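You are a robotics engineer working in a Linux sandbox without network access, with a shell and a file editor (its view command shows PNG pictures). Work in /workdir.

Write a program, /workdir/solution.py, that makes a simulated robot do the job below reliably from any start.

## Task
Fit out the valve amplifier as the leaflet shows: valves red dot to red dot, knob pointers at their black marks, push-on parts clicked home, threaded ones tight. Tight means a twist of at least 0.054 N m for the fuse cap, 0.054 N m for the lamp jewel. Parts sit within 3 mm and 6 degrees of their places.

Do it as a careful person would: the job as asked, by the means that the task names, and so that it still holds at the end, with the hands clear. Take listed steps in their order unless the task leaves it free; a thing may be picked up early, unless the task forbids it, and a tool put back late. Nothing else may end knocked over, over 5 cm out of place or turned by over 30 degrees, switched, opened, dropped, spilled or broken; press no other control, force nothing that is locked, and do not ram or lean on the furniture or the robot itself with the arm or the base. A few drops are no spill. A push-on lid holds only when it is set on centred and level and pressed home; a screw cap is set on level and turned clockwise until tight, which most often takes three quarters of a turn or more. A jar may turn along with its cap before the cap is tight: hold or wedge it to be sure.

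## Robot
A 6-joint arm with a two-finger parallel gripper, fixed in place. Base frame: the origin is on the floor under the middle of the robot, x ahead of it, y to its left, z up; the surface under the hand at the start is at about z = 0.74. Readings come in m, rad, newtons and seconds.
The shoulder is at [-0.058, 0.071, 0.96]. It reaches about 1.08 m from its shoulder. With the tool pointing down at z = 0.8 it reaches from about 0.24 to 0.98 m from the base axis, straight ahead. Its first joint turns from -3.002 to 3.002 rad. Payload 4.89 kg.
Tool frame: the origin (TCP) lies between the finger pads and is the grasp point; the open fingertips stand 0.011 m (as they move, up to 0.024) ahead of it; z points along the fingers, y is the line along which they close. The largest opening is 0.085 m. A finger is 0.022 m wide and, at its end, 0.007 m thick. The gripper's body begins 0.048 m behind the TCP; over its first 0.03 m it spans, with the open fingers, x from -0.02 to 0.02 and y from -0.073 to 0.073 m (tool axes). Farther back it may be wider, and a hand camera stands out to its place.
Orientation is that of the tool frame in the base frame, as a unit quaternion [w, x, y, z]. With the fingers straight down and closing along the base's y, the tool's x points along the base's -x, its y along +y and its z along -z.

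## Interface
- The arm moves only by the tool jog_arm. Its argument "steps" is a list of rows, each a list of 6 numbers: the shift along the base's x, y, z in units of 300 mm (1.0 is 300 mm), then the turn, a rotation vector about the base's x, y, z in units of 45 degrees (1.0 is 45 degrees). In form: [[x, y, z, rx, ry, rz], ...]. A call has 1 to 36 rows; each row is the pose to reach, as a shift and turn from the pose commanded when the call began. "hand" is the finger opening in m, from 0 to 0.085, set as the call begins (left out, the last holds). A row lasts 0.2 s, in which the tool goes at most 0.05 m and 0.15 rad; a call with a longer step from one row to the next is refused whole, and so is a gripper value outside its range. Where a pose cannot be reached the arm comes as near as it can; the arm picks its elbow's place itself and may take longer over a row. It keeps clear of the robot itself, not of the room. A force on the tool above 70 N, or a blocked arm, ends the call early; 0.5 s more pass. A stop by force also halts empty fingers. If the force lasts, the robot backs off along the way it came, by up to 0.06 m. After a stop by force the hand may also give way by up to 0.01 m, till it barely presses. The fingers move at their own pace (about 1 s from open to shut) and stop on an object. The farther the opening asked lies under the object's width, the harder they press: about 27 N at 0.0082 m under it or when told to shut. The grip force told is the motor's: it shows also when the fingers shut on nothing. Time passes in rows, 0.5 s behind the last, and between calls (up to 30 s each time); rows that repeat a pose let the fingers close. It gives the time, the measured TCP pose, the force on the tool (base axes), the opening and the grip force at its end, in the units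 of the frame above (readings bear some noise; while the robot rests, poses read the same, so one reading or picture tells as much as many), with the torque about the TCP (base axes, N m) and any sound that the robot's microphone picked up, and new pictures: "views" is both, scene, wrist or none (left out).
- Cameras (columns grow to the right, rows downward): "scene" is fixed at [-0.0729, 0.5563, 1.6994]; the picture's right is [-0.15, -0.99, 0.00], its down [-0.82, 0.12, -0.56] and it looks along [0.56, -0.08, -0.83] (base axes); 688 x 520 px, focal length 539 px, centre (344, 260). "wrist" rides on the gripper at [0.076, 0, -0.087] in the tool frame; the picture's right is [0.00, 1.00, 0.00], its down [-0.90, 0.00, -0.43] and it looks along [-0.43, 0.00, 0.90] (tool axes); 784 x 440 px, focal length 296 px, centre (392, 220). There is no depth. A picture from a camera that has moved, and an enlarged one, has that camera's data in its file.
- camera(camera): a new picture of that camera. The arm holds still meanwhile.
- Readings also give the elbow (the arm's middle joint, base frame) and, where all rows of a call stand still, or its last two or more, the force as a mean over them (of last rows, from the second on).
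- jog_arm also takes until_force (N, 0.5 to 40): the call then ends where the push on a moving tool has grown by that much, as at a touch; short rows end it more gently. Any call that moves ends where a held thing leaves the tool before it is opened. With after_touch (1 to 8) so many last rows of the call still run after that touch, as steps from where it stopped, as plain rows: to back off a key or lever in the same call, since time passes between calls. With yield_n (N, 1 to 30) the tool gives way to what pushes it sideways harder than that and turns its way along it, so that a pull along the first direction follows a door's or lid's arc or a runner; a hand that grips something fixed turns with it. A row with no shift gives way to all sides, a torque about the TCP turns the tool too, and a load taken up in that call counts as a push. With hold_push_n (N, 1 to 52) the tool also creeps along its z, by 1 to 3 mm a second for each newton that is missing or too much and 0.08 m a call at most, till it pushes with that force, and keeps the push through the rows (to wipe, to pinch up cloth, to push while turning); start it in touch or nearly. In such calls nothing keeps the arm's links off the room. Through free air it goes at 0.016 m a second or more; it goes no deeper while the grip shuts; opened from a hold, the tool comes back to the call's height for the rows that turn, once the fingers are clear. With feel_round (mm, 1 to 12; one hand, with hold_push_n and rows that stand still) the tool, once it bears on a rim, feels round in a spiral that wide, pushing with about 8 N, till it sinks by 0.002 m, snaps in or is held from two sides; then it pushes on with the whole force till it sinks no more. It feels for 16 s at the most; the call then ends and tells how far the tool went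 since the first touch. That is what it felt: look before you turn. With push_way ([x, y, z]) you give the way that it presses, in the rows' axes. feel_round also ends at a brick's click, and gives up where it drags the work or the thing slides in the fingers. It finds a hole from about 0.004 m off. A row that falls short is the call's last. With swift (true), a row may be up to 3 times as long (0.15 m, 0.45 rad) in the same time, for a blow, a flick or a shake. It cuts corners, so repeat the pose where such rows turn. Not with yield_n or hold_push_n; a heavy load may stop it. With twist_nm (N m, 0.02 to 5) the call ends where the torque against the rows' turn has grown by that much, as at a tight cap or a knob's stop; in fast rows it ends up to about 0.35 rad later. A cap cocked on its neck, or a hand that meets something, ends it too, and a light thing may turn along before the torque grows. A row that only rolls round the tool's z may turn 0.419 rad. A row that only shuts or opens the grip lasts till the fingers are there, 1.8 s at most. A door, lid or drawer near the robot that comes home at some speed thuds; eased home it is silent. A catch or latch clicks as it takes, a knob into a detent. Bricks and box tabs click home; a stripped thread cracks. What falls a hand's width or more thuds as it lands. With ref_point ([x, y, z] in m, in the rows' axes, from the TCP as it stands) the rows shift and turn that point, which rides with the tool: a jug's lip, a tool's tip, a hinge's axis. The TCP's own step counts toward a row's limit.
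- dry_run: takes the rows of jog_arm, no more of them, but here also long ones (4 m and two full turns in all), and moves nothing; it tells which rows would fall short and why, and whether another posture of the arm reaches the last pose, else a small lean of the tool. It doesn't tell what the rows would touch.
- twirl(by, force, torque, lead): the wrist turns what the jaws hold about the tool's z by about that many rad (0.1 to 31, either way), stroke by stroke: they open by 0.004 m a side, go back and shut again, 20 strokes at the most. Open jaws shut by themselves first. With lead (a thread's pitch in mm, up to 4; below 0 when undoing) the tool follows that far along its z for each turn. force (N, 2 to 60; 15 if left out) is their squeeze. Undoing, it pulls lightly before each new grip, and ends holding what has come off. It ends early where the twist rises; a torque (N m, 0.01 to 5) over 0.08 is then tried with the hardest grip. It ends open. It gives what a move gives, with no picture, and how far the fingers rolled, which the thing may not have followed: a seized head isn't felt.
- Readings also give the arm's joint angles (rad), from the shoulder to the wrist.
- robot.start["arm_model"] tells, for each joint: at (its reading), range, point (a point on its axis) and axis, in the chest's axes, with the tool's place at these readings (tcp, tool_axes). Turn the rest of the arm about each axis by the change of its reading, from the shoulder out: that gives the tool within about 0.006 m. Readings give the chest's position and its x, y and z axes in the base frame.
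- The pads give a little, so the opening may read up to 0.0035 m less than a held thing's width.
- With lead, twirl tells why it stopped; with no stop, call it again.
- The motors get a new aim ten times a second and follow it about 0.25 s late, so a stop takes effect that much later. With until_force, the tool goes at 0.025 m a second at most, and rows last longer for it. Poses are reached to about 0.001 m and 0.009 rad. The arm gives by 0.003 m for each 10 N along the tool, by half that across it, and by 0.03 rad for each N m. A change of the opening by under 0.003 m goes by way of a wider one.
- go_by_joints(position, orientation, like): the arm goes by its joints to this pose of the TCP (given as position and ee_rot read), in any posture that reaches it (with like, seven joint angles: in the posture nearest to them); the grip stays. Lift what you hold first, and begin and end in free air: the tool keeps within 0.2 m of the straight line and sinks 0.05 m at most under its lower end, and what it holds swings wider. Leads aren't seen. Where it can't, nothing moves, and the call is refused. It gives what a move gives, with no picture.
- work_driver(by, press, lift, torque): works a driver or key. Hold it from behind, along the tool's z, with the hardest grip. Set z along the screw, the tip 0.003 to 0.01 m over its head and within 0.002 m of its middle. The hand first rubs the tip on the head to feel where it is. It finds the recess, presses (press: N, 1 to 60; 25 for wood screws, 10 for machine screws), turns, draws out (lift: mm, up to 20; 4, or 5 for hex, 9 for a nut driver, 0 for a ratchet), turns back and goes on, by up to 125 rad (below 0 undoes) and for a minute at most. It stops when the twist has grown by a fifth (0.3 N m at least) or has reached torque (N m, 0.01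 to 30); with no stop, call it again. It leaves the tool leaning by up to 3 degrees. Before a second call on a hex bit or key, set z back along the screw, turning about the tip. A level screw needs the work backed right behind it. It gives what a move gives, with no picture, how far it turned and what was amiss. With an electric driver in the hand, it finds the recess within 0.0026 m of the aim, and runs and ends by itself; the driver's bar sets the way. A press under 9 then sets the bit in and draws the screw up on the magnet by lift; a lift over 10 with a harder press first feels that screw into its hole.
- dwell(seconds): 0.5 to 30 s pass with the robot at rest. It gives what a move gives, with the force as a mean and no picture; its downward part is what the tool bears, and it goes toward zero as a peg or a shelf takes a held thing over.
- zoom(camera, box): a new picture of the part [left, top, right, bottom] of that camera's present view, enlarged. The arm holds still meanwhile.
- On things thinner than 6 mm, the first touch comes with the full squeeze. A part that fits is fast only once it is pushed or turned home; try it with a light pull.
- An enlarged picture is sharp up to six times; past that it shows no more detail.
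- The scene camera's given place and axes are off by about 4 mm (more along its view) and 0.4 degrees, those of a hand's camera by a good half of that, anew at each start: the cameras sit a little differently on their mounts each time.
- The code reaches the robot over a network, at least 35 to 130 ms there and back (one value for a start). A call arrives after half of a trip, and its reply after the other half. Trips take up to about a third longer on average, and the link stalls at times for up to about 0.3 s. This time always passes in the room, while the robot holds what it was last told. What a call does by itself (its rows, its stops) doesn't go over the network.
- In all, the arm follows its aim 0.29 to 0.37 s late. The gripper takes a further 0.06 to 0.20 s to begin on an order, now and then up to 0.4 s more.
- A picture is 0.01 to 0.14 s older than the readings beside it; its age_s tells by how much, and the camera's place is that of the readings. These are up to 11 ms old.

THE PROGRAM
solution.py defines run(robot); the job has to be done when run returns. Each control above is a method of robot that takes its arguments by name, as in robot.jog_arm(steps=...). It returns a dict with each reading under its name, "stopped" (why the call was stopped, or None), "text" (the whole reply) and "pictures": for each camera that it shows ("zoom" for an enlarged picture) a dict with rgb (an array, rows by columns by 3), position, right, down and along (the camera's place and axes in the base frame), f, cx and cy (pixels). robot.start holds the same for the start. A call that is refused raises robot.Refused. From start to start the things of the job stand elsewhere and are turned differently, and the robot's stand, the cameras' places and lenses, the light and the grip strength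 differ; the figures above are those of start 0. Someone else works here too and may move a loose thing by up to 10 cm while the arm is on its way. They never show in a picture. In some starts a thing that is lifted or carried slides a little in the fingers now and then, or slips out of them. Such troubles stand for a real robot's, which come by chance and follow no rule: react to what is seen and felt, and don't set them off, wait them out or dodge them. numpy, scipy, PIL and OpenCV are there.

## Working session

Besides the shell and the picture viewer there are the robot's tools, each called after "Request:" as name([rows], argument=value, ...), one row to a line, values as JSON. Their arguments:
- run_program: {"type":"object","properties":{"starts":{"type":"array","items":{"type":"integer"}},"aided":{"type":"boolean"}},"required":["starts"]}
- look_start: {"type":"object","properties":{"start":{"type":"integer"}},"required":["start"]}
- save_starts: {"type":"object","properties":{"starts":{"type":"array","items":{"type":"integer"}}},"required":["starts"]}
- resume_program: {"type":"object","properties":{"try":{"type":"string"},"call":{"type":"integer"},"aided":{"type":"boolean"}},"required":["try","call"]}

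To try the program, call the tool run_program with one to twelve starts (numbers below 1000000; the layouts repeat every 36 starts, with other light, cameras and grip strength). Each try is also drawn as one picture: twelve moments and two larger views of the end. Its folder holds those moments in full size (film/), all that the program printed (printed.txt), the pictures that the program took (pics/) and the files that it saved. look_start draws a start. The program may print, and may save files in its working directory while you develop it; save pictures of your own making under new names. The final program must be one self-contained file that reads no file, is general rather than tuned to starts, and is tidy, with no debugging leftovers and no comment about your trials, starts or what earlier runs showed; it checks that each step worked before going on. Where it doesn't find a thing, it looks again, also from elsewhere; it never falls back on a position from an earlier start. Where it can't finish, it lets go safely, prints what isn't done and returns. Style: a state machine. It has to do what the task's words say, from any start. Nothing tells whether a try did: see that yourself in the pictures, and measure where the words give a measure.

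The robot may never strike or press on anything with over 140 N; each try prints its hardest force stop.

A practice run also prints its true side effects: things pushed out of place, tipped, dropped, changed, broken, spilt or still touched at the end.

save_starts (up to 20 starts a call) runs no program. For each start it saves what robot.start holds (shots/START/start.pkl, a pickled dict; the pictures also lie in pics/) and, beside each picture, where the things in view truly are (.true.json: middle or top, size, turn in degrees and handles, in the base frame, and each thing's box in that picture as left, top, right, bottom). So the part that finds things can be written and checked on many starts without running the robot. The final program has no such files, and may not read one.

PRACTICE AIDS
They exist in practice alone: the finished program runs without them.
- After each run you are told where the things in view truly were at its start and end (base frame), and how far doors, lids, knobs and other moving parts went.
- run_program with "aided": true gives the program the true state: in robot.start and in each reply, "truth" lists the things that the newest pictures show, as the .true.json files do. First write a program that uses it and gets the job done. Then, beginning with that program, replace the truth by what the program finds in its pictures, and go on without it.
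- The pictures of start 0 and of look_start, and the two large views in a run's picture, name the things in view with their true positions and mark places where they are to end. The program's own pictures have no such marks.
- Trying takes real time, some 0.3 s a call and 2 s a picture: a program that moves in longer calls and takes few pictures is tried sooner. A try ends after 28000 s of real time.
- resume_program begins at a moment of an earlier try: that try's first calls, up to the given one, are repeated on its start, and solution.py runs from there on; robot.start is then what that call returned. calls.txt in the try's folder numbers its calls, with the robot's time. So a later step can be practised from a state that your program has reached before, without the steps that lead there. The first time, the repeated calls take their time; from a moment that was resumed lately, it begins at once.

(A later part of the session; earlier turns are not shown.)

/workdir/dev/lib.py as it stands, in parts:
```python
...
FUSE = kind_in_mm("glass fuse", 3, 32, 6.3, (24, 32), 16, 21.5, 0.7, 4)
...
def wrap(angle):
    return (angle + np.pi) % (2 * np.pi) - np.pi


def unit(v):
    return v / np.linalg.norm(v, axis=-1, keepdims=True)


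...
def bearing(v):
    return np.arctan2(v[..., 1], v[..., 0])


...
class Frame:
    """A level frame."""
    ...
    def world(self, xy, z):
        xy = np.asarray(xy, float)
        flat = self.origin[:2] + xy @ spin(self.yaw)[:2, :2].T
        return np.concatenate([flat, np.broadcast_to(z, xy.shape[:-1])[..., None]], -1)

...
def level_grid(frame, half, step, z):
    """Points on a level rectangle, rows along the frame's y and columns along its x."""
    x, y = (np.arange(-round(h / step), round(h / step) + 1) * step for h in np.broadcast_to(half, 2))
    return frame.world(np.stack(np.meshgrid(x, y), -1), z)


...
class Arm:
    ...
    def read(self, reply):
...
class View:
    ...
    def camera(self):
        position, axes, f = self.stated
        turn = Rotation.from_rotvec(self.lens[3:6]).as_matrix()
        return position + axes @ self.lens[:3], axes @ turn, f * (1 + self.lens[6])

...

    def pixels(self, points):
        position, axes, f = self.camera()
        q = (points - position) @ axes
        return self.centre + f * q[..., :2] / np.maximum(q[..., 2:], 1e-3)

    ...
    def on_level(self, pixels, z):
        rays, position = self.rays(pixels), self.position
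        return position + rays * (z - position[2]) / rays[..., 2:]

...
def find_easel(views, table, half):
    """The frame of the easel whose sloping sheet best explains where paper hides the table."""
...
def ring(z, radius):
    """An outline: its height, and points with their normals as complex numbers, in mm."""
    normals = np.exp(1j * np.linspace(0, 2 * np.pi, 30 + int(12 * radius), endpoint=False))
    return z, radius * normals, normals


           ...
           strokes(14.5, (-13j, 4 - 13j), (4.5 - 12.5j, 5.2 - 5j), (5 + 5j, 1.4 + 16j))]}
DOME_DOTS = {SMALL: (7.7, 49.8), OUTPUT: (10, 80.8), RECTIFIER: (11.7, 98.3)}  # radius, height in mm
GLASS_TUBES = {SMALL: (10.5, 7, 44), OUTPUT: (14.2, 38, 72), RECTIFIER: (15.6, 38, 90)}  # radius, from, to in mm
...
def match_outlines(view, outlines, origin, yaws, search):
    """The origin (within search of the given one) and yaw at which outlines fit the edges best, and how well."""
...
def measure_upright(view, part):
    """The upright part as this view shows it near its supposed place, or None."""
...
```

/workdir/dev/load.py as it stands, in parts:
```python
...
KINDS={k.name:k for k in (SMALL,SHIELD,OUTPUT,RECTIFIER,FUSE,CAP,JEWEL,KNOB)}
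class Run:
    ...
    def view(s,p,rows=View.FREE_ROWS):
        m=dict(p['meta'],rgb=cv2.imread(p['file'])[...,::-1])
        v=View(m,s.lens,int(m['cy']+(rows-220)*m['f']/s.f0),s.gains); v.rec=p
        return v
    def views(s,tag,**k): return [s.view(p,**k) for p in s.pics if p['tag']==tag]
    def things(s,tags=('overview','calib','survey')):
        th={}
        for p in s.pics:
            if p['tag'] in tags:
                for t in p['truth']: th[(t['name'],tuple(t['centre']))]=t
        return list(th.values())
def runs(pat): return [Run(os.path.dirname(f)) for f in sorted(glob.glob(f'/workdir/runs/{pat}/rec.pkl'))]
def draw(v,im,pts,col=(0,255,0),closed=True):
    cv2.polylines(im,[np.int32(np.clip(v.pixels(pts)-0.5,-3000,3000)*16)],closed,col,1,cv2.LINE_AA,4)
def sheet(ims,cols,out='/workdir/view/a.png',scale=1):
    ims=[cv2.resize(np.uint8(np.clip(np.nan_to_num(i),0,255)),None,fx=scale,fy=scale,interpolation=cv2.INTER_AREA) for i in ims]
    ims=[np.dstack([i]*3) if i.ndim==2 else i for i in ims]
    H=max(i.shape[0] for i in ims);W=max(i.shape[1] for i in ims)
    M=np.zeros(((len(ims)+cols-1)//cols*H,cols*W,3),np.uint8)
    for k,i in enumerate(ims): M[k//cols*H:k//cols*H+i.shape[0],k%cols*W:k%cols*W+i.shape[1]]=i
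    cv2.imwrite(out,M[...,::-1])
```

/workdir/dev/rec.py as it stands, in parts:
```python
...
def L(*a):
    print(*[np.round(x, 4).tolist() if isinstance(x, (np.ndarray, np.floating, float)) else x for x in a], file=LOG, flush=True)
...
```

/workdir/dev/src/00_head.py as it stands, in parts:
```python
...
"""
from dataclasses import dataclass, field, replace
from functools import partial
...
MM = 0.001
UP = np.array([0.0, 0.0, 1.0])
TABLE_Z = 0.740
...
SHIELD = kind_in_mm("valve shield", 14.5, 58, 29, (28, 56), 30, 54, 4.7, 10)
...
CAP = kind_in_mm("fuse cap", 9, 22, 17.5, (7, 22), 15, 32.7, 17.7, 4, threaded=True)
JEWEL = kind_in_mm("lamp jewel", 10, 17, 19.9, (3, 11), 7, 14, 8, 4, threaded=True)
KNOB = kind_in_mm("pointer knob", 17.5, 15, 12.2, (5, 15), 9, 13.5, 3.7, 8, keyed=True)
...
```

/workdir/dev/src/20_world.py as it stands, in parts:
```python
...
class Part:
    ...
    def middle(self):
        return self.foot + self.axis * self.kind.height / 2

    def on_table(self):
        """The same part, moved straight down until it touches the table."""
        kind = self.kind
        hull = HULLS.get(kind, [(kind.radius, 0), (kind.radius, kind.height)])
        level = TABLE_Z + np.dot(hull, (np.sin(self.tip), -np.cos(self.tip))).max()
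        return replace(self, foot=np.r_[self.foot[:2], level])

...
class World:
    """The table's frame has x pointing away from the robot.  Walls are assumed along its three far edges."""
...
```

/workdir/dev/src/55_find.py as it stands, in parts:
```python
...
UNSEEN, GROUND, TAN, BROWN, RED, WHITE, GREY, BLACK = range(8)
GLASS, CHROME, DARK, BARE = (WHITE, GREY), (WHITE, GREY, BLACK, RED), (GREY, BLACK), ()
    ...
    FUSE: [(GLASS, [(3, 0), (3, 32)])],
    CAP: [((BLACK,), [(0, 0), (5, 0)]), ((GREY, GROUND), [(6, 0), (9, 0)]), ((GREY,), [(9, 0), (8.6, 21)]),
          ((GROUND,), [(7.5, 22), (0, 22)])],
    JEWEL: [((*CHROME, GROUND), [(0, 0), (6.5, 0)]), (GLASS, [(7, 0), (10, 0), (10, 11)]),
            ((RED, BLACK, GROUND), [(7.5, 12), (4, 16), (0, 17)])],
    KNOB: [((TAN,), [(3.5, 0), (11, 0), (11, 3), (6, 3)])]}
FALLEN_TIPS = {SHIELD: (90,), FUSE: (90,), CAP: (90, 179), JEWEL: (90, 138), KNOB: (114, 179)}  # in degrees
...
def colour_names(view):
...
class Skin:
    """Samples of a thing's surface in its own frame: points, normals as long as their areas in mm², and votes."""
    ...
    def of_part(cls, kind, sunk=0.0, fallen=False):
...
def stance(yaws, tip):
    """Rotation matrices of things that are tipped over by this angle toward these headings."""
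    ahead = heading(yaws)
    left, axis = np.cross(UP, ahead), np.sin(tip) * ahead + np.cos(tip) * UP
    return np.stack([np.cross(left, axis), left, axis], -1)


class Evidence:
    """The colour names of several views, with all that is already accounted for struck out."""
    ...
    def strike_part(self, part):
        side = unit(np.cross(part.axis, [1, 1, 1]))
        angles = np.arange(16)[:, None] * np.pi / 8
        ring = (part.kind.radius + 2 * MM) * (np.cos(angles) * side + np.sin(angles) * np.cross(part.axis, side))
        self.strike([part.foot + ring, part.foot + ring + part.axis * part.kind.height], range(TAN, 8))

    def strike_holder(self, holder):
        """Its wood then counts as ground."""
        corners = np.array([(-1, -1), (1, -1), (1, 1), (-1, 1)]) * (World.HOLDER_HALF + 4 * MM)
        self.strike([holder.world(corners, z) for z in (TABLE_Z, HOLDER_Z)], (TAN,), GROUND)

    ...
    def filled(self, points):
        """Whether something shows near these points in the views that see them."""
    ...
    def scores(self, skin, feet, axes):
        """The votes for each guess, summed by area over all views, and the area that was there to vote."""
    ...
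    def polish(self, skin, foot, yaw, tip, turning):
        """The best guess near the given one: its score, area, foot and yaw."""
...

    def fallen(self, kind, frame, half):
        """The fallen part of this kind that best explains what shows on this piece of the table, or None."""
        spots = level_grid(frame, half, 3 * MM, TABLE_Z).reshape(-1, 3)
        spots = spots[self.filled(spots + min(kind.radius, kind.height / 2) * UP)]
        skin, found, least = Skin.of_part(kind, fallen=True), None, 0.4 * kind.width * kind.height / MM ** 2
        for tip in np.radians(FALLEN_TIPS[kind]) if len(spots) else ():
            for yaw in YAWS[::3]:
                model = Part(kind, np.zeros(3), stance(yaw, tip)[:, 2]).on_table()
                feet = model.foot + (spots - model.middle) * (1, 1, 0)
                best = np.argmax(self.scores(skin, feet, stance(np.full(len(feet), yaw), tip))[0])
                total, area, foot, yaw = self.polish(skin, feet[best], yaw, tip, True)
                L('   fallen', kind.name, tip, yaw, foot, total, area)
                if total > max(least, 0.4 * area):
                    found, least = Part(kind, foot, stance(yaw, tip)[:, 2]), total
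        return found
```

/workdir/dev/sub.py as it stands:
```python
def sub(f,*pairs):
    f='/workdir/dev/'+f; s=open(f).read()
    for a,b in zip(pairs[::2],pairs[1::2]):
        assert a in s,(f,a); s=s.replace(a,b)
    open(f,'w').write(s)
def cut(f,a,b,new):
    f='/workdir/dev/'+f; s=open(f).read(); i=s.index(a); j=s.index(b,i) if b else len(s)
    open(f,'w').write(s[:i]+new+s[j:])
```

```bash
cd /workdir/dev; grep -n "def world_of" -A8 t_find2.py; cat > t_fall2.py <<'E'
from load import *
import time
def world_of(r):
    w=World(None); w.table,w.table_half,w.chassis=r.table,r.half,r.chassis
    w.easel=find_easel(r.views('overview')[:3],w.table,w.table_half)
    w.holders=[Frame(np.array(t['centre']),np.radians(t['yaw'])) for t in r.things(('survey0',)) if t['name']=='valve holder']
    return w
def cases(pat='035*'):
  for r in runs(pat):
    ps=[p for p in r.pics if p['tag']=='close']; w=world_of(r)
    for k in range(0,len(ps)-4,5):
        V=[r.view(p) for p in ps[k:k+5]]; v=V[0]
        mid=v.on_level(np.array(v.rgb.shape[1::-1])/2,0.748)
        t=min([t for t in ps[k]['truth'] if t['name'] in KINDS and t['tilt']>15],key=lambda t:np.linalg.norm(np.array(t['centre'])-mid))
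        yield r,w,V,t
if __name__=='__main__':
  out=[]
  for r,w,V,t in cases():
    kind=KINDS[t['name']]; c=np.array(t['centre']); LINES.clear()
    m=measure_upright(V[0],Part(kind,np.r_[c[:2],TABLE_Z])); q=LINES[-1][2]
    t0=time.time(); ev=Evidence(V,w)
    for h in w.holders: ev.strike_holder(h)
    LINES.clear(); p=ev.fallen(kind,Frame(c+[.004,.003,0],0),0.02)
    if p is None: out.append(f"{t['name']} {t['tilt']} {r.path[-4:]} q={q:.2f} NONE {max([(l[5],l[6]) for l in LINES],default=0)}"); continue
    best=max(LINES,key=lambda l:l[5]); riv=max([l for l in LINES if l[2]!=best[2] or abs(wrap(l[3]-best[3]))>1.5],key=lambda l:l[5])
    out.append(f"{t['name']} {t['tilt']} {r.path[-4:]} q={q:.2f} tip {np.degrees(p.tip):.0f} dyaw {np.degrees(wrap(bearing(p.axis)-np.radians(t['yaw']-90))):.0f} err {np.round((p.middle-c)*1000,1)} fit {best[5]/best[6]:.2f} rival {riv[5]/best[5]:.2f} tip {np.degrees(riv[2]):.0f} {time.time()-t0:.1f}s")
  print('\n'.join(sorted(out)))
E
python3 t_fall2.py
```

```text
14:def world_of(r):
15-    w=World(None); w.table,w.table_half,w.chassis=r.table,r.half,r.chassis
16-    w.easel=find_easel(r.views('overview')[:3],r.table,r.half); return w
17-def first_survey(r):
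18-    V=[]
19-    for p in r.pics:
20-        if p['tag']=='survey': V.append(r.view(p))
21-        elif V: break
22-    return V[:24]
fuse cap 180 rt26 q=0.40 NONE (np.float64(121.94360827744325), np.float64(1727.3287775443155))
fuse cap 180 t295 q=0.41 NONE (np.float64(132.26277917059542), np.float64(1728.4911862764106))
fuse cap 180 t776 q=0.45 NONE (np.float64(241.15533397554958), np.float64(1412.5586846734304))
fuse cap 88 art2 q=0.24 tip 90 dyaw 4 err [1.  1.3 0. ] fit 0.81 rival 1.00 tip 90 0.6s
fuse cap 88 art4 q=0.25 tip 90 dyaw 170 err [-0.6 -0.1  0. ] fit 0.57 rival 0.99 tip 90 0.7s
fuse cap 88 rt10 q=0.30 tip 90 dyaw -178 err [1.4 0.7 0. ] fit 0.80 rival 0.99 tip 90 0.6s
fuse cap 88 t236 q=0.25 tip 90 dyaw 8 err [ 0.6 -0.2  0. ] fit 0.83 rival 1.00 tip 90 0.7s
glass fuse 90 art2 q=0.22 tip 90 dyaw -180 err [-0.5  0.   0. ] fit 0.84 rival 0.99 tip 90 0.9s
glass fuse 90 art4 q=0.27 tip 90 dyaw 1 err [0.5 0.  0. ] fit 0.89 rival 1.00 tip 90 1.0s
glass fuse 90 rt10 q=0.27 tip 90 dyaw 0 err [0.5 0.  0. ] fit 0.93 rival 0.97 tip 90 0.9s
glass fuse 90 rt24 q=0.29 tip 90 dyaw -0 err [-0.5  1.   0. ] fit 0.92 rival 1.00 tip 90 1.1s
glass fuse 90 rt26 q=0.28 tip 90 dyaw -179 err [ 1.  -0.5  0. ] fit 0.88 rival 0.99 tip 90 1.0s
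glass fuse 90 t236 q=0.23 tip 90 dyaw -1 err [ 0. -1.  0.] fit 0.95 rival 1.00 tip 90 0.9s
glass fuse 90 t295 q=0.22 tip 90 dyaw 179 err [ 0.5 -0.   0. ] fit 0.89 rival 0.98 tip 90 0.9s
glass fuse 90 t776 q=0.19 tip 90 dyaw 0 err [0.5 0.  0. ] fit 0.97 rival 0.99 tip 90 1.1s
lamp jewel 138 rt10 q=0.34 tip 90 dyaw 119 err [-1.   1.6  2. ] fit 0.56 rival 0.95 tip 138 0.6s
lamp jewel 138 t236 q=0.35 tip 90 dyaw -62 err [ 3.  -1.8  2. ] fit 0.53 rival 0.97 tip 138 0.6s
pointer knob 114 art2 q=0.19 tip 114 dyaw 91 err [0.2 1.2 0.5] fit 0.95 rival 0.92 tip 114 0.9s
pointer knob 114 rt10 q=0.21 tip 114 dyaw -89 err [ 1.5 -0.7  0.5] fit 0.95 rival 0.88 tip 114 0.9s
pointer knob 114 rt26 q=0.19 tip 114 dyaw -87 err [-0.8  0.8  0.5] fit 0.98 rival 0.95 tip 114 0.9s
pointer knob 114 rt26 q=0.19 tip 114 dyaw -90 err [-0.3  0.7  0.5] fit 0.97 rival 0.94 tip 114 0.9s
pointer knob 114 rt26 q=0.22 tip 114 dyaw 96 err [ 0.7 -1.6  0.5] fit 0.57 rival 0.92 tip 114 0.7s
pointer knob 180 art4 q=0.21 tip 114 dyaw -86 err [ 1.  -2.2  1.5] fit 0.69 rival 0.99 tip 114 0.8s
pointer knob 180 rt10 q=0.21 tip 114 dyaw 91 err [-1.2  0.9  1.5] fit 0.82 rival 0.96 tip 114 0.9s
pointer knob 180 rt10 q=0.23 tip 114 dyaw -89 err [ 0.1 -2.6  1.5] fit 0.80 rival 0.99 tip 114 0.9s
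valve shield 90 art2 q=0.08 tip 90 dyaw 0 err [ 0.6 -0.2  0.5] fit 0.80 rival 0.98 tip 90 0.7s
valve shield 90 art4 q=0.06 tip 90 dyaw 179 err [ 0.6 -1.4  0.5] fit 0.78 rival 0.91 tip 90 0.6s
valve shield 90 rt26 q=0.08 tip 90 dyaw 0 err [ 1.9 -0.5  0.5] fit 0.78 rival 0.97 tip 90 0.7s
valve shield 90 t776 q=0.12 tip 90 dyaw -0 err [ 0.8 -0.6  0.5] fit 0.85 rival 0.98 tip 90 0.6s
valve shield 90 t776 q=0.14 tip 90 dyaw -4 err [ 2.  -2.7  0.5] fit 0.96 rival 0.95 tip 90 0.6s
```

```bash
cd /workdir/dev; cat > t_fall3.py <<'E'
from t_fall2 import *
pal=np.array([(0,0,120),(110,30,30),(220,170,80),(120,70,20),(255,0,0),(255,255,255),(128,128,128),(0,0,0)],np.uint8)
ims=[]
for r,w,V,t in cases():
    if t['name']=='glass fuse': continue
    row=[]
    for v in V:
        c=v.pixels(np.array(t['centre'])); s=int(v.camera()[2]*(0.04 if t['name']=='valve shield' else 0.022)/np.linalg.norm(v.position-t['centre']))
        row.append(cv2.resize(cv2.getRectSubPix(pal[colour_names(v)],(2*s,2*s),tuple(map(float,c))),(110,110),interpolation=cv2.INTER_AREA))
    ims.append((t['name'],t['tilt'],np.hstack(row)))
ims.sort(key=lambda x:x[:2]); sheet([i[2] for i in ims],3)
E
python3 t_fall3.py
```

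```text
(no output)
```

View /workdir/view/a.png

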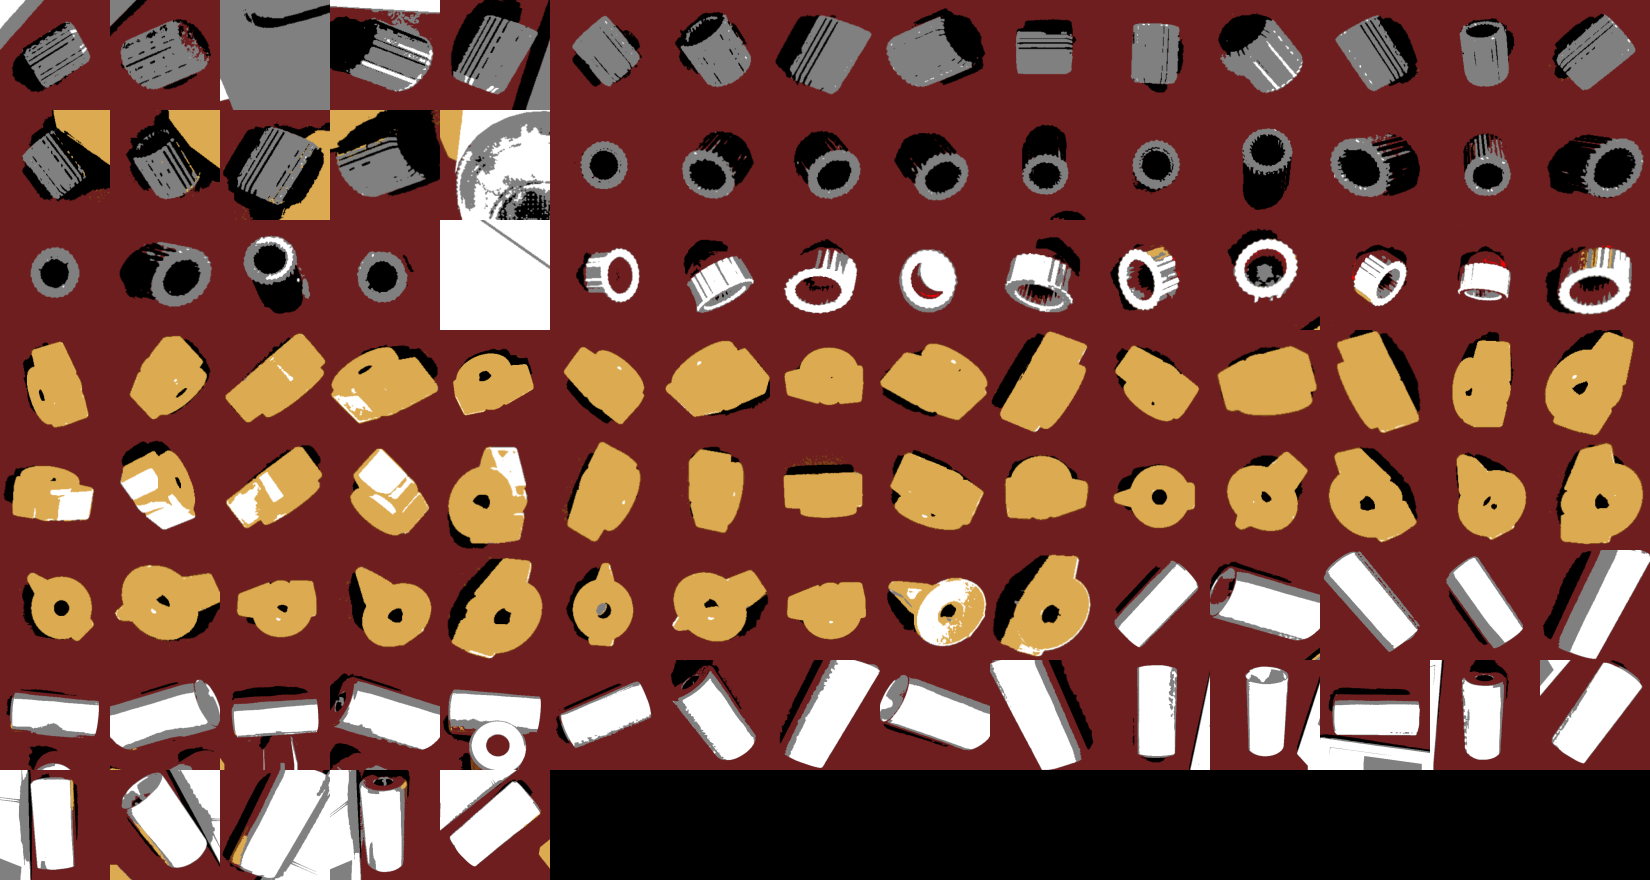

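```bash
cd /workdir/dev; cat runs 2>/dev/null; for k in "fuse cap" "lamp jewel" "pointer knob" "valve shield" "glass fuse"; do echo $k $(grep -h "quality $k" ../runs/0{20,26,27,35}*/log.txt | awk '{print $4}' | sort -n | head -14 | tr '\n' ' ') of $(grep -h "quality $k" ../runs/0{20,26,27,35}*/log.txt | wc -l); done
python3 - <<'E'
from sub import *
cut('src/55_find.py','    def fallen(self',None,'''    def fallen(self, kind, frame, half, yaws):
        """(score, part) for each way in which a fallen part of this kind explains what shows on this patch."""
        spots = level_grid(frame, half, 3 * MM, TABLE_Z).reshape(-1, 3)
        spots = spots[self.filled(spots + min(kind.radius, kind.height / 2) * UP)]
        skin = Skin.of_part(kind, fallen=True)
        for tip in np.radians(FALLEN_TIPS[kind]) if len(spots) else ():
            for yaw in yaws:
                part = Part(kind, np.zeros(3), stance(yaw, tip)[:, 2]).on_table()
                feet = part.foot + (spots - part.middle) * (1, 1, 0)
                best = np.argmax(self.scores(skin, feet, stance(np.full(len(feet), yaw), tip))[0])
                total, area, part.foot, _ = self.polish(skin, feet[best], yaw, tip, False)
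                L('   fallen', kind.name, tip, yaw, part.foot, total, area)
                if total > 0.35 * max(area, 2 * kind.width * kind.height / MM ** 2):
                    yield total, part
''')
sub('src/55_find.py','''((GREY, GROUND), [(6, 0), (9, 0)]), ((GREY,), [(9, 0), (8.6, 21)]),
          ((GROUND,), [(7.5, 22), (0, 22)])],''','''((GREY,), [(6, 0), (9, 0)]), (DARK, [(9, 0), (8.6, 22), (0, 22)])],''',
'KNOB: [((TAN,), [(3.5, 0), (11, 0)','KNOB: [((TAN, WHITE), [(3.5, 0), (11, 0)')
sub('src/50_view.py','''    def pixels(self''','''    def turned_to(self, axes):
        """The same view, in a frame that has these axes."""
        view = copy(self)
        view.stated = axes.T @ self.stated[0], axes.T @ self.stated[1], self.stated[2]
        return view

    def pixels(self''')
sub('src/00_head.py','from dataclasses','from copy import copy\nfrom dataclasses')
sub('src/60_measure.py','DOME_DOTS = ','FOOT_RIMS = {SHIELD: (13.3, 14.5), CAP: (5.7, 9), JEWEL: (6.6, 9.8), KNOB: (3.2, 10.9)}  # radii in mm\nDOME_DOTS = ')
open('src/60_measure.py','a').write('''

def foot_quality(views, part):
    """How well the rims of a fallen part's hollow foot show in the view that faces it best."""
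    if part.kind not in FOOT_RIMS:
        return 1
    view = max(views, key=lambda view: unit(part.foot - view.position) @ part.axis)
    axes, rims = stance(bearing(part.axis), part.tip), [ring(0, radius) for radius in FOOT_RIMS[part.kind]]
    return match_outlines(view.turned_to(axes), rims, axes.T @ part.foot, [0], 3 * MM)[2]
''')
E
cat > t_fall4.py <<'E'
from t_fall2 import *
import lib
out=[]
for r,w,V,t in cases():
    kind=KINDS[t['name']]; c=np.array(t['centre'])
    t0=time.time(); ev=Evidence(V,w)
    for h in w.holders: ev.strike_holder(h)
    G=[(s,foot_quality(V,p),p) for s,p in ev.fallen(kind,Frame(c+[.004,.003,0],0),0.02,np.radians(np.arange(0,360,5)))]
    if not G: out.append(f"{t['name']} {t['tilt']} NONE"); continue
    s,q,p=max(G,key=lambda g:g[0]*g[1])
    R=[g for g in G if abs(g[2].tip-p.tip)>.1 or p.tip<3 and abs(wrap(bearing(g[2].axis)-bearing(p.axis)))>.7]
    s2,q2,p2=max(R,key=lambda g:g[0]*g[1],default=(0,0,p))
    prof=''
    if kind in FOOT_RIMS:
        keep=FOOT_RIMS[kind]; qs=[]
        for i in (0,1):
            ds=np.arange(-1,1.01,.2); qq=[]
            for d in ds: FOOT_RIMS[kind]=(keep[i]+d,); qq.append(foot_quality(V,p))
            prof+=f' r{keep[i]+ds[np.argmax(qq)]:.1f}:{max(qq):.2f}'
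        FOOT_RIMS[kind]=keep
    out.append(f"{t['name']} {t['tilt']} {r.path[-4:]} tip {np.degrees(p.tip):.0f} dyaw {np.degrees(wrap(bearing(p.axis)-np.radians(t['yaw']-90))):.0f} err {np.round((p.middle-c)*1000,1)} q {q:.2f} rival {s2*q2/s/q:.2f} q {q2:.2f} tip {np.degrees(p2.tip):.0f} {time.time()-t0:.0f}s"+prof)
print('\n'.join(sorted(out)))
E
python3 t_fall4.py
```

```text
fuse cap 0.3822999894618988 0.4677000045776367 0.46880000829696655 0.47450000047683716 0.47589999437332153 0.512499988079071 0.5175999999046326 0.53329998254776 0.5453000068664551 0.5519999861717224 0.5579000115394592 0.5644999742507935 0.5705000162124634 0.5742999911308289 of 44
lamp jewel 0.7269999980926514 0.7283999919891357 0.7296000123023987 0.7404000163078308 0.7443000078201294 0.7519999742507935 0.7548999786376953 0.7556999921798706 0.7602999806404114 0.7616999745368958 0.7657999992370605 0.76910001039505 0.7723000049591064 0.7767000198364258 of 43
pointer knob 0.8044999837875366 0.8059999942779541 0.8097000122070312 0.8154000043869019 0.8181999921798706 0.824999988079071 0.8259999752044678 0.8270999789237976 0.8302000164985657 0.8309999704360962 0.8324000239372253 0.833899974822998 0.8385999798774719 0.8399999737739563 of 243
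valve shield 0.9677000045776367 0.9733999967575073 0.9911999702453613 0.9958000183105469 1.0042999982833862 1.0042999982833862 1.00600004196167 1.0068000555038452 1.011299967765808 1.011299967765808 1.0140000581741333 1.0168999433517456 1.017799973487854 1.0189000368118286 of 124
glass fuse 1.0464999675750732 1.0861999988555908 1.1115000247955322 1.1138999462127686 1.12909996509552 1.135599970817566 1.1358000040054321 1.138100028038025 1.1395000219345093 1.142699956893921 1.1519999504089355 1.1582000255584717 1.159000039100647 1.1617000102996826 of 41
fuse cap 180 rt26 tip 179 dyaw 21 err [0.5 0.  0.2] q 0.43 rival 0.41 q 0.12 tip 90 5s r5.1:1.05 r8.2:0.49
fuse cap 180 t295 tip 179 dyaw 143 err [ 1.  -1.5  0.2] q 0.44 rival 0.47 q 0.15 tip 90 5s r5.1:0.99 r8.6:0.49
fuse cap 180 t776 tip 179 dyaw -147 err [0.5 0.5 0.2] q 0.45 rival 0.79 q 0.19 tip 90 5s r4.9:1.04 r8.2:0.53
fuse cap 88 art2 tip 90 dyaw -5 err [0. 1. 0.] q 0.34 rival 0.56 q 0.19 tip 90 5s r6.7:0.55 r8.0:0.45
fuse cap 88 art4 tip 90 dyaw 2 err [1.5 1.  0. ] q 0.33 rival 0.61 q 0.21 tip 90 5s r6.3:0.61 r8.6:0.43
fuse cap 88 rt10 tip 90 dyaw 178 err [-0.5 -1.5  0. ] q 0.29 rival 0.67 q 0.25 tip 90 5s r6.1:0.51 r8.0:0.47
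fuse cap 88 t236 tip 90 dyaw 178 err [ 0.  -0.5  0. ] q 0.27 rival 0.69 q 0.20 tip 90 5s r6.1:0.59 r8.2:0.33
glass fuse 90 art2 tip 90 dyaw 179 err [-0.5  0.   0. ] q 1.00 rival 1.00 q 1.00 tip 90 1s
glass fuse 90 art4 tip 90 dyaw -2 err [0.5 0.  0. ] q 1.00 rival 0.99 q 1.00 tip 90 1s
glass fuse 90 rt10 tip 90 dyaw 0 err [0.5 0.  0. ] q 1.00 rival 0.98 q 1.00 tip 90 1s
glass fuse 90 rt24 tip 90 dyaw -1 err [-0.5  1.   0. ] q 1.00 rival 0.99 q 1.00 tip 90 1s
glass fuse 90 rt26 tip 90 dyaw -177 err [ 0.5 -0.5  0. ] q 1.00 rival 1.00 q 1.00 tip 90 1s
glass fuse 90 t236 tip 90 dyaw -179 err [ 0. -1.  0.] q 1.00 rival 1.00 q 1.00 tip 90 1s
glass fuse 90 t295 tip 90 dyaw -179 err [0.5 0.  0. ] q 1.00 rival 0.99 q 1.00 tip 90 1s
glass fuse 90 t776 tip 90 dyaw -1 err [0.5 0.  0. ] q 1.00 rival 0.99 q 1.00 tip 90 1s
lamp jewel 138 rt10 tip 138 dyaw 171 err [2.5 1.  0.5] q 0.77 rival 0.92 q 0.70 tip 138 4s r7.0:0.81 r9.4:0.94
lamp jewel 138 t236 tip 138 dyaw -27 err [-2.  -1.   0.5] q 0.97 rival 0.79 q 0.78 tip 138 4s r6.6:1.02 r9.8:0.94
pointer knob 114 art2 tip 114 dyaw 91 err [0.  1.  0.5] q 0.84 rival 0.25 q 0.25 tip 114 6s r3.2:1.15 r10.9:1.02
pointer knob 114 rt10 tip 114 dyaw -94 err [ 1.5 -1.   0.5] q 0.73 rival 0.27 q 0.25 tip 114 5s r3.0:1.09 r10.9:0.92
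pointer knob 114 rt26 tip 114 dyaw -85 err [ 0.5 -2.   0.5] q 0.76 rival 0.31 q 0.21 tip 114 4s r3.2:1.09 r11.1:0.77
pointer knob 114 rt26 tip 114 dyaw -92 err [-0.5  1.5  0.5] q 0.79 rival 0.28 q 0.37 tip 114 6s r3.2:1.10 r10.9:0.96
pointer knob 114 rt26 tip 114 dyaw -94 err [-0.5  1.   0.5] q 0.77 rival 0.28 q 0.26 tip 114 5s r3.0:1.05 r10.9:0.91
pointer knob 180 art4 tip 179 dyaw -86 err [ 1.  -1.   0.6] q 1.22 rival 0.37 q 0.21 tip 114 5s r3.0:1.32 r10.9:1.21
pointer knob 180 rt10 tip 179 dyaw -80 err [ 1.  -0.5  0.6] q 1.18 rival 0.46 q 0.22 tip 114 5s r3.0:1.40 r11.1:1.22
pointer knob 180 rt10 tip 179 dyaw 83 err [0.5 0.5 0.6] q 1.15 rival 0.45 q 0.23 tip 114 5s r3.0:1.37 r11.1:1.23
valve shield 90 art2 tip 90 dyaw 0 err [0.  1.5 0.5] q 0.60 rival 0.17 q 0.12 tip 90 3s r14.1:0.73 r14.1:0.73
valve shield 90 art4 tip 90 dyaw -178 err [ 0.  -0.5  0.5] q 0.52 rival 0.44 q 0.24 tip 90 3s r13.7:0.65 r13.7:0.65
valve shield 90 rt26 tip 90 dyaw 0 err [ 2.  -0.5  0.5] q 0.55 rival 0.44 q 0.25 tip 90 3s r14.1:0.70 r14.1:0.70
valve shield 90 t776 tip 90 dyaw 0 err [ 0.5 -0.5  0.5] q 0.56 rival 0.47 q 0.29 tip 90 5s r14.1:0.71 r14.1:0.71
valve shield 90 t776 tip 90 dyaw 6 err [ 2.5 -2.5  0.5] q 0.38 rival 0.80 q 0.30 tip 90 5s r12.7:0.51 r14.7:0.43
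```

```bash
cd /workdir/dev; python3 - <<'E'
from sub import *
sub('src/60_measure.py','{SHIELD: (13.3, 14.5), CAP: (5.7, 9), JEWEL: (6.6, 9.8), KNOB: (3.2, 10.9)}','{SHIELD: (13.7, 14.3), CAP: (5.1, 6.2), JEWEL: (6.6, 9.7), KNOB: (3.1, 11)}')
E
cat > t_fall4.py <<'E'
from t_fall2 import *
import lib
out=[];ims=[]
for r,w,V,t in cases():
    kind=KINDS[t['name']]; c=np.array(t['centre'])
    if kind is FUSE: continue
    t0=time.time(); ev=Evidence(V,w)
    for h in w.holders: ev.strike_holder(h)
    G=[(s,foot_quality(V,p),p) for s,p in ev.fallen(kind,Frame(c+[.004,.003,0],0),0.02,np.radians(np.arange(0,360,5)))]
    if not G: out.append(f"{t['name']} {t['tilt']} NONE"); continue
    s,q,p=max(G,key=lambda g:g[0]**2*g[1])
    R=[g for g in G if abs(g[2].tip-p.tip)>.1 or p.tip<3 and abs(wrap(bearing(g[2].axis)-bearing(p.axis)))>.7]
    s2,q2,p2=max(R,key=lambda g:g[0]**2*g[1],default=(0,0,p))
    out.append(f"{t['name']} {t['tilt']} {r.path[-4:]} tip {np.degrees(p.tip):.0f} err {np.round((p.middle-c)*1000,1)} q {q:.2f} rival {s2**2*q2/s**2/q:.2f} q {q2:.2f} tip {np.degrees(p2.tip):.0f} dy {np.degrees(wrap(bearing(p2.axis)-bearing(p.axis))):.0f}")
    row=[]
    for v in (V[0],max(V,key=lambda v:unit(p.foot-v.position)@p.axis)):
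        im=v.rgb*1.3; A=stance(bearing(p.axis),p.tip); a=np.linspace(0,6.28,30)
        draw(v,im,p.foot+FOOT_RIMS[kind][1]*MM*np.c_[np.cos(a),np.sin(a),0*a]@A.T); draw(v,im,np.array([p.foot,p.foot+p.axis*kind.height]),(0,200,255))
        cc=v.pixels(c); h=int(v.camera()[2]*(0.04 if kind is SHIELD else 0.022)/np.linalg.norm(v.position-c))
        row.append(cv2.resize(cv2.getRectSubPix(im,(2*h,2*h),tuple(map(float,cc))),(150,150),interpolation=cv2.INTER_AREA))
    ims.append((out[-1],np.hstack(row)))
print('\n'.join(sorted(out))); ims.sort(key=lambda x:x[0]); sheet([i[1] for i in ims],5)
E
python3 t_fall4.py
```

```text
fuse cap 180 rt26 tip 179 err [0.5 0.  0.2] q 0.72 rival 0.53 q 0.20 tip 90 dy -25
fuse cap 180 t295 tip 179 err [ 1.  -1.5  0.2] q 0.64 rival 0.65 q 0.21 tip 90 dy -165
fuse cap 180 t776 tip 90 err [-1. -1. -2.] q 0.33 rival 0.85 q 0.30 tip 90 dy -90
fuse cap 88 art2 tip 90 err [-0.5  0.5  0. ] q 0.44 rival 0.36 q 0.15 tip 90 dy -175
fuse cap 88 art4 tip 90 err [1.5 1.  0. ] q 0.35 rival 0.61 q 0.22 tip 90 dy -50
fuse cap 88 rt10 tip 90 err [-0.5  0.   0. ] q 0.31 rival 0.49 q 0.14 tip 90 dy 165
fuse cap 88 t236 tip 90 err [ 0.  -0.5  0. ] q 0.32 rival 0.43 q 0.18 tip 90 dy 170
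lamp jewel 138 rt10 tip 138 err [2.5 1.  0.5] q 0.80 rival 0.89 q 0.70 tip 138 dy 45
lamp jewel 138 t236 tip 138 err [-2.  -1.   0.5] q 0.98 rival 0.80 q 0.81 tip 138 dy 60
pointer knob 114 art2 tip 114 err [0.  1.  0.5] q 0.83 rival 0.21 q 0.25 tip 114 dy 165
pointer knob 114 rt10 tip 114 err [ 1.5 -1.   0.5] q 0.74 rival 0.22 q 0.24 tip 114 dy -160
pointer knob 114 rt26 tip 114 err [ 0.5 -2.   0.5] q 0.77 rival 0.36 q 0.22 tip 114 dy -165
pointer knob 114 rt26 tip 114 err [-0.5  1.   0.5] q 0.77 rival 0.23 q 0.24 tip 114 dy -165
pointer knob 114 rt26 tip 114 err [-0.5  1.5  0.5] q 0.79 rival 0.23 q 0.22 tip 114 dy -165
pointer knob 180 art4 tip 179 err [ 1.  -1.   0.6] q 1.27 rival 0.80 q 0.22 tip 114 dy 0
pointer knob 180 rt10 tip 114 err [ 0.5 -2.5  1.5] q 0.23 rival 0.93 q 1.28 tip 179 dy 5
pointer knob 180 rt10 tip 179 err [0.5 0.5 0.6] q 1.27 rival 0.96 q 0.23 tip 114 dy 5
valve shield 90 art2 tip 90 err [0.  1.5 0.5] q 0.64 rival 0.16 q 0.11 tip 90 dy -180
valve shield 90 art4 tip 90 err [ 0.  -0.5  0.5] q 0.53 rival 0.47 q 0.28 tip 90 dy 175
valve shield 90 rt26 tip 90 err [ 2.  -0.5  0.5] q 0.59 rival 0.44 q 0.28 tip 90 dy -180
valve shield 90 t776 tip 90 err [ 0.5 -0.5  0.5] q 0.62 rival 0.46 q 0.34 tip 90 dy -175
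valve shield 90 t776 tip 90 err [ 3.  -2.   0.5] q 0.38 rival 0.98 q 0.37 tip 90 dy -170
```

View /workdir/view/a.png

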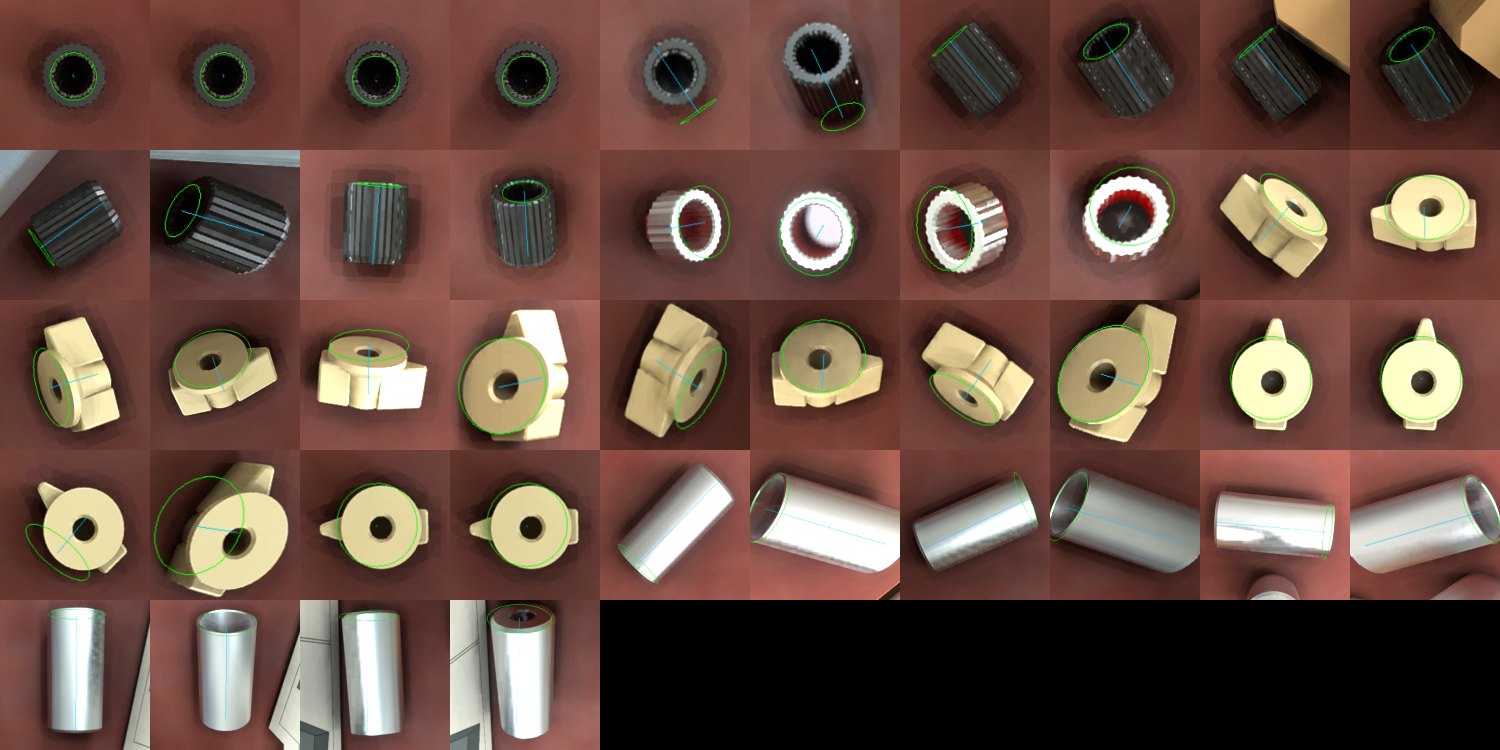

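```bash
cd /workdir/dev; python3 - <<'E'
from sub import *
sub('src/55_find.py','''                if total > 0.35 * max(area, 2 * kind.width * kind.height / MM ** 2):
                    yield total, part
''','''                fit = total / (area + kind.width * kind.height / MM ** 2)
                if fit > 0.25:
                    yield fit, part
''','(score, part) for each way','(fit, part) for each way',
'spots[self.filled(spots + min(kind.radius, kind.height / 2) * UP)]','spots[self.filled(spots + min(1.8 * kind.radius, 0.9 * kind.height) * UP)]')
cut('src/60_measure.py','def foot_quality',None,'''def match_foot(views, part):
    """How well the rims of a fallen part's hollow foot show in the view that faces it, and the part moved to them."""
    if part.kind not in FOOT_RIMS:
        return 1, part
    view = max(views, key=lambda view: unit(part.foot - view.position) @ part.axis)
    axes, rims = stance(bearing(part.axis), part.tip), [ring(0, radius) for radius in FOOT_RIMS[part.kind]]
    foot, _, quality = match_outlines(view.turned_to(axes), rims, part.foot @ axes, [0], 4 * MM)
    return quality, replace(part, foot=view.on_level(view.pixels(axes @ foot), part.foot[2]))


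def measure_fallen(views, world, part):
    """The part as it has fallen over near its supposed place, from views all round; or None."""
    evidence, found, least = Evidence(views, world), None, 0.15
    for holder in world.holders:
        evidence.strike_holder(holder)
    for other in world.parts:
        if other is not part:
            evidence.strike_part(other)
    patch = Frame(part.middle, 0), part.kind.height / 2 + 10 * MM
    for fit, guess in evidence.fallen(part.kind, *patch, np.radians(np.arange(0, 360, 5))):
        quality, guess = match_foot(views, guess)
        if fit * quality > least:
            found, least = guess, fit * quality
    L('   measure_fallen', part.kind.name, least, found and (found.middle.round(4), found.axis.round(2)))
    return found
''')
sub('src/55_find.py',"                L('   fallen', kind.name, tip, yaw, part.foot, total, area)\n","")
s=open('t_fall4.py').read()
s=s.replace('(s,foot_quality(V,p),p)','(s,*match_foot(V,p))').replace('g[0]**2','g[0]').replace('s2**2*q2/s**2/q','s2*q2/s/q').replace(' q {q:.2f}',' s {s:.2f} q {q:.2f}')
open('t_fall4.py','w').write(s)
E
python3 t_fall4.py
```

```text
fuse cap 180 rt26 tip 179 err [ 0.2 -0.2  0.2] s 0.65 q 0.73 rival 0.21 q 0.21 tip 90 dy -5
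fuse cap 180 t295 tip 179 err [ 0.9 -0.4  0.2] s 0.62 q 0.64 rival 0.24 q 0.21 tip 90 dy -165
fuse cap 180 t776 tip 179 err [-0.1  0.2  0.2] s 0.47 q 0.66 rival 0.45 q 0.34 tip 90 dy -125
fuse cap 88 art2 tip 90 err [-0.8  0.9  0. ] s 0.73 q 0.44 rival 0.40 q 0.19 tip 179 dy -55
fuse cap 88 art4 tip 90 err [0.3 0.6 0. ] s 0.68 q 0.35 rival 0.63 q 0.24 tip 179 dy 160
fuse cap 88 rt10 tip 90 err [0.6 0.1 0. ] s 0.68 q 0.31 rival 0.65 q 0.22 tip 179 dy 55
fuse cap 88 t236 tip 90 err [ 0.3 -1.2  0. ] s 0.74 q 0.34 rival 0.61 q 0.25 tip 179 dy -120
lamp jewel 138 rt10 tip 138 err [ 1.1 -0.2  0.5] s 0.47 q 0.80 rival 0.71 q 0.71 tip 138 dy 45
lamp jewel 138 t236 tip 138 err [ 0.5 -1.4  0.5] s 0.44 q 0.98 rival 0.81 q 0.81 tip 138 dy 60
pointer knob 114 art2 tip 114 err [1.6 1.3 0.5] s 0.87 q 0.83 rival 0.26 q 0.37 tip 114 dy -45
pointer knob 114 rt10 tip 114 err [ 2.6 -0.4  0.5] s 0.86 q 0.74 rival 0.30 q 0.27 tip 179 dy -180
pointer knob 114 rt26 tip 114 err [ 1.8 -1.6  0.5] s 0.47 q 0.81 rival 0.39 q 0.27 tip 114 dy -165
pointer knob 114 rt26 tip 114 err [-0.9  1.5  0.5] s 0.89 q 0.79 rival 0.32 q 0.29 tip 114 dy -165
pointer knob 114 rt26 tip 114 err [-1.5  0.1  0.5] s 0.87 q 0.77 rival 0.30 q 0.28 tip 179 dy -5
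pointer knob 180 art4 tip 179 err [ 2.  -0.9  0.6] s 0.65 q 1.27 rival 0.17 q 0.22 tip 114 dy 0
pointer knob 180 rt10 tip 179 err [ 2.9 -0.3  0.6] s 0.71 q 1.29 rival 0.18 q 0.23 tip 114 dy 0
pointer knob 180 rt10 tip 179 err [1.3 1.6 0.6] s 0.74 q 1.26 rival 0.19 q 0.25 tip 114 dy 10
valve shield 90 art2 tip 90 err [0.2 0.2 0.5] s 0.66 q 0.64 rival 0.17 q 0.11 tip 90 dy -180
valve shield 90 art4 tip 90 err [1.3 0.3 0.5] s 0.61 q 0.53 rival 0.50 q 0.28 tip 90 dy 175
valve shield 90 rt26 tip 90 err [0.8 0.3 0.5] s 0.63 q 0.62 rival 0.43 q 0.28 tip 90 dy -180
valve shield 90 t776 tip 90 err [ 1.1 -0.6  0.5] s 0.67 q 0.39 rival 0.96 q 0.40 tip 90 dy 175
valve shield 90 t776 tip 90 err [1.3 0.5 0.5] s 0.69 q 0.61 rival 0.53 q 0.36 tip 90 dy 175
```

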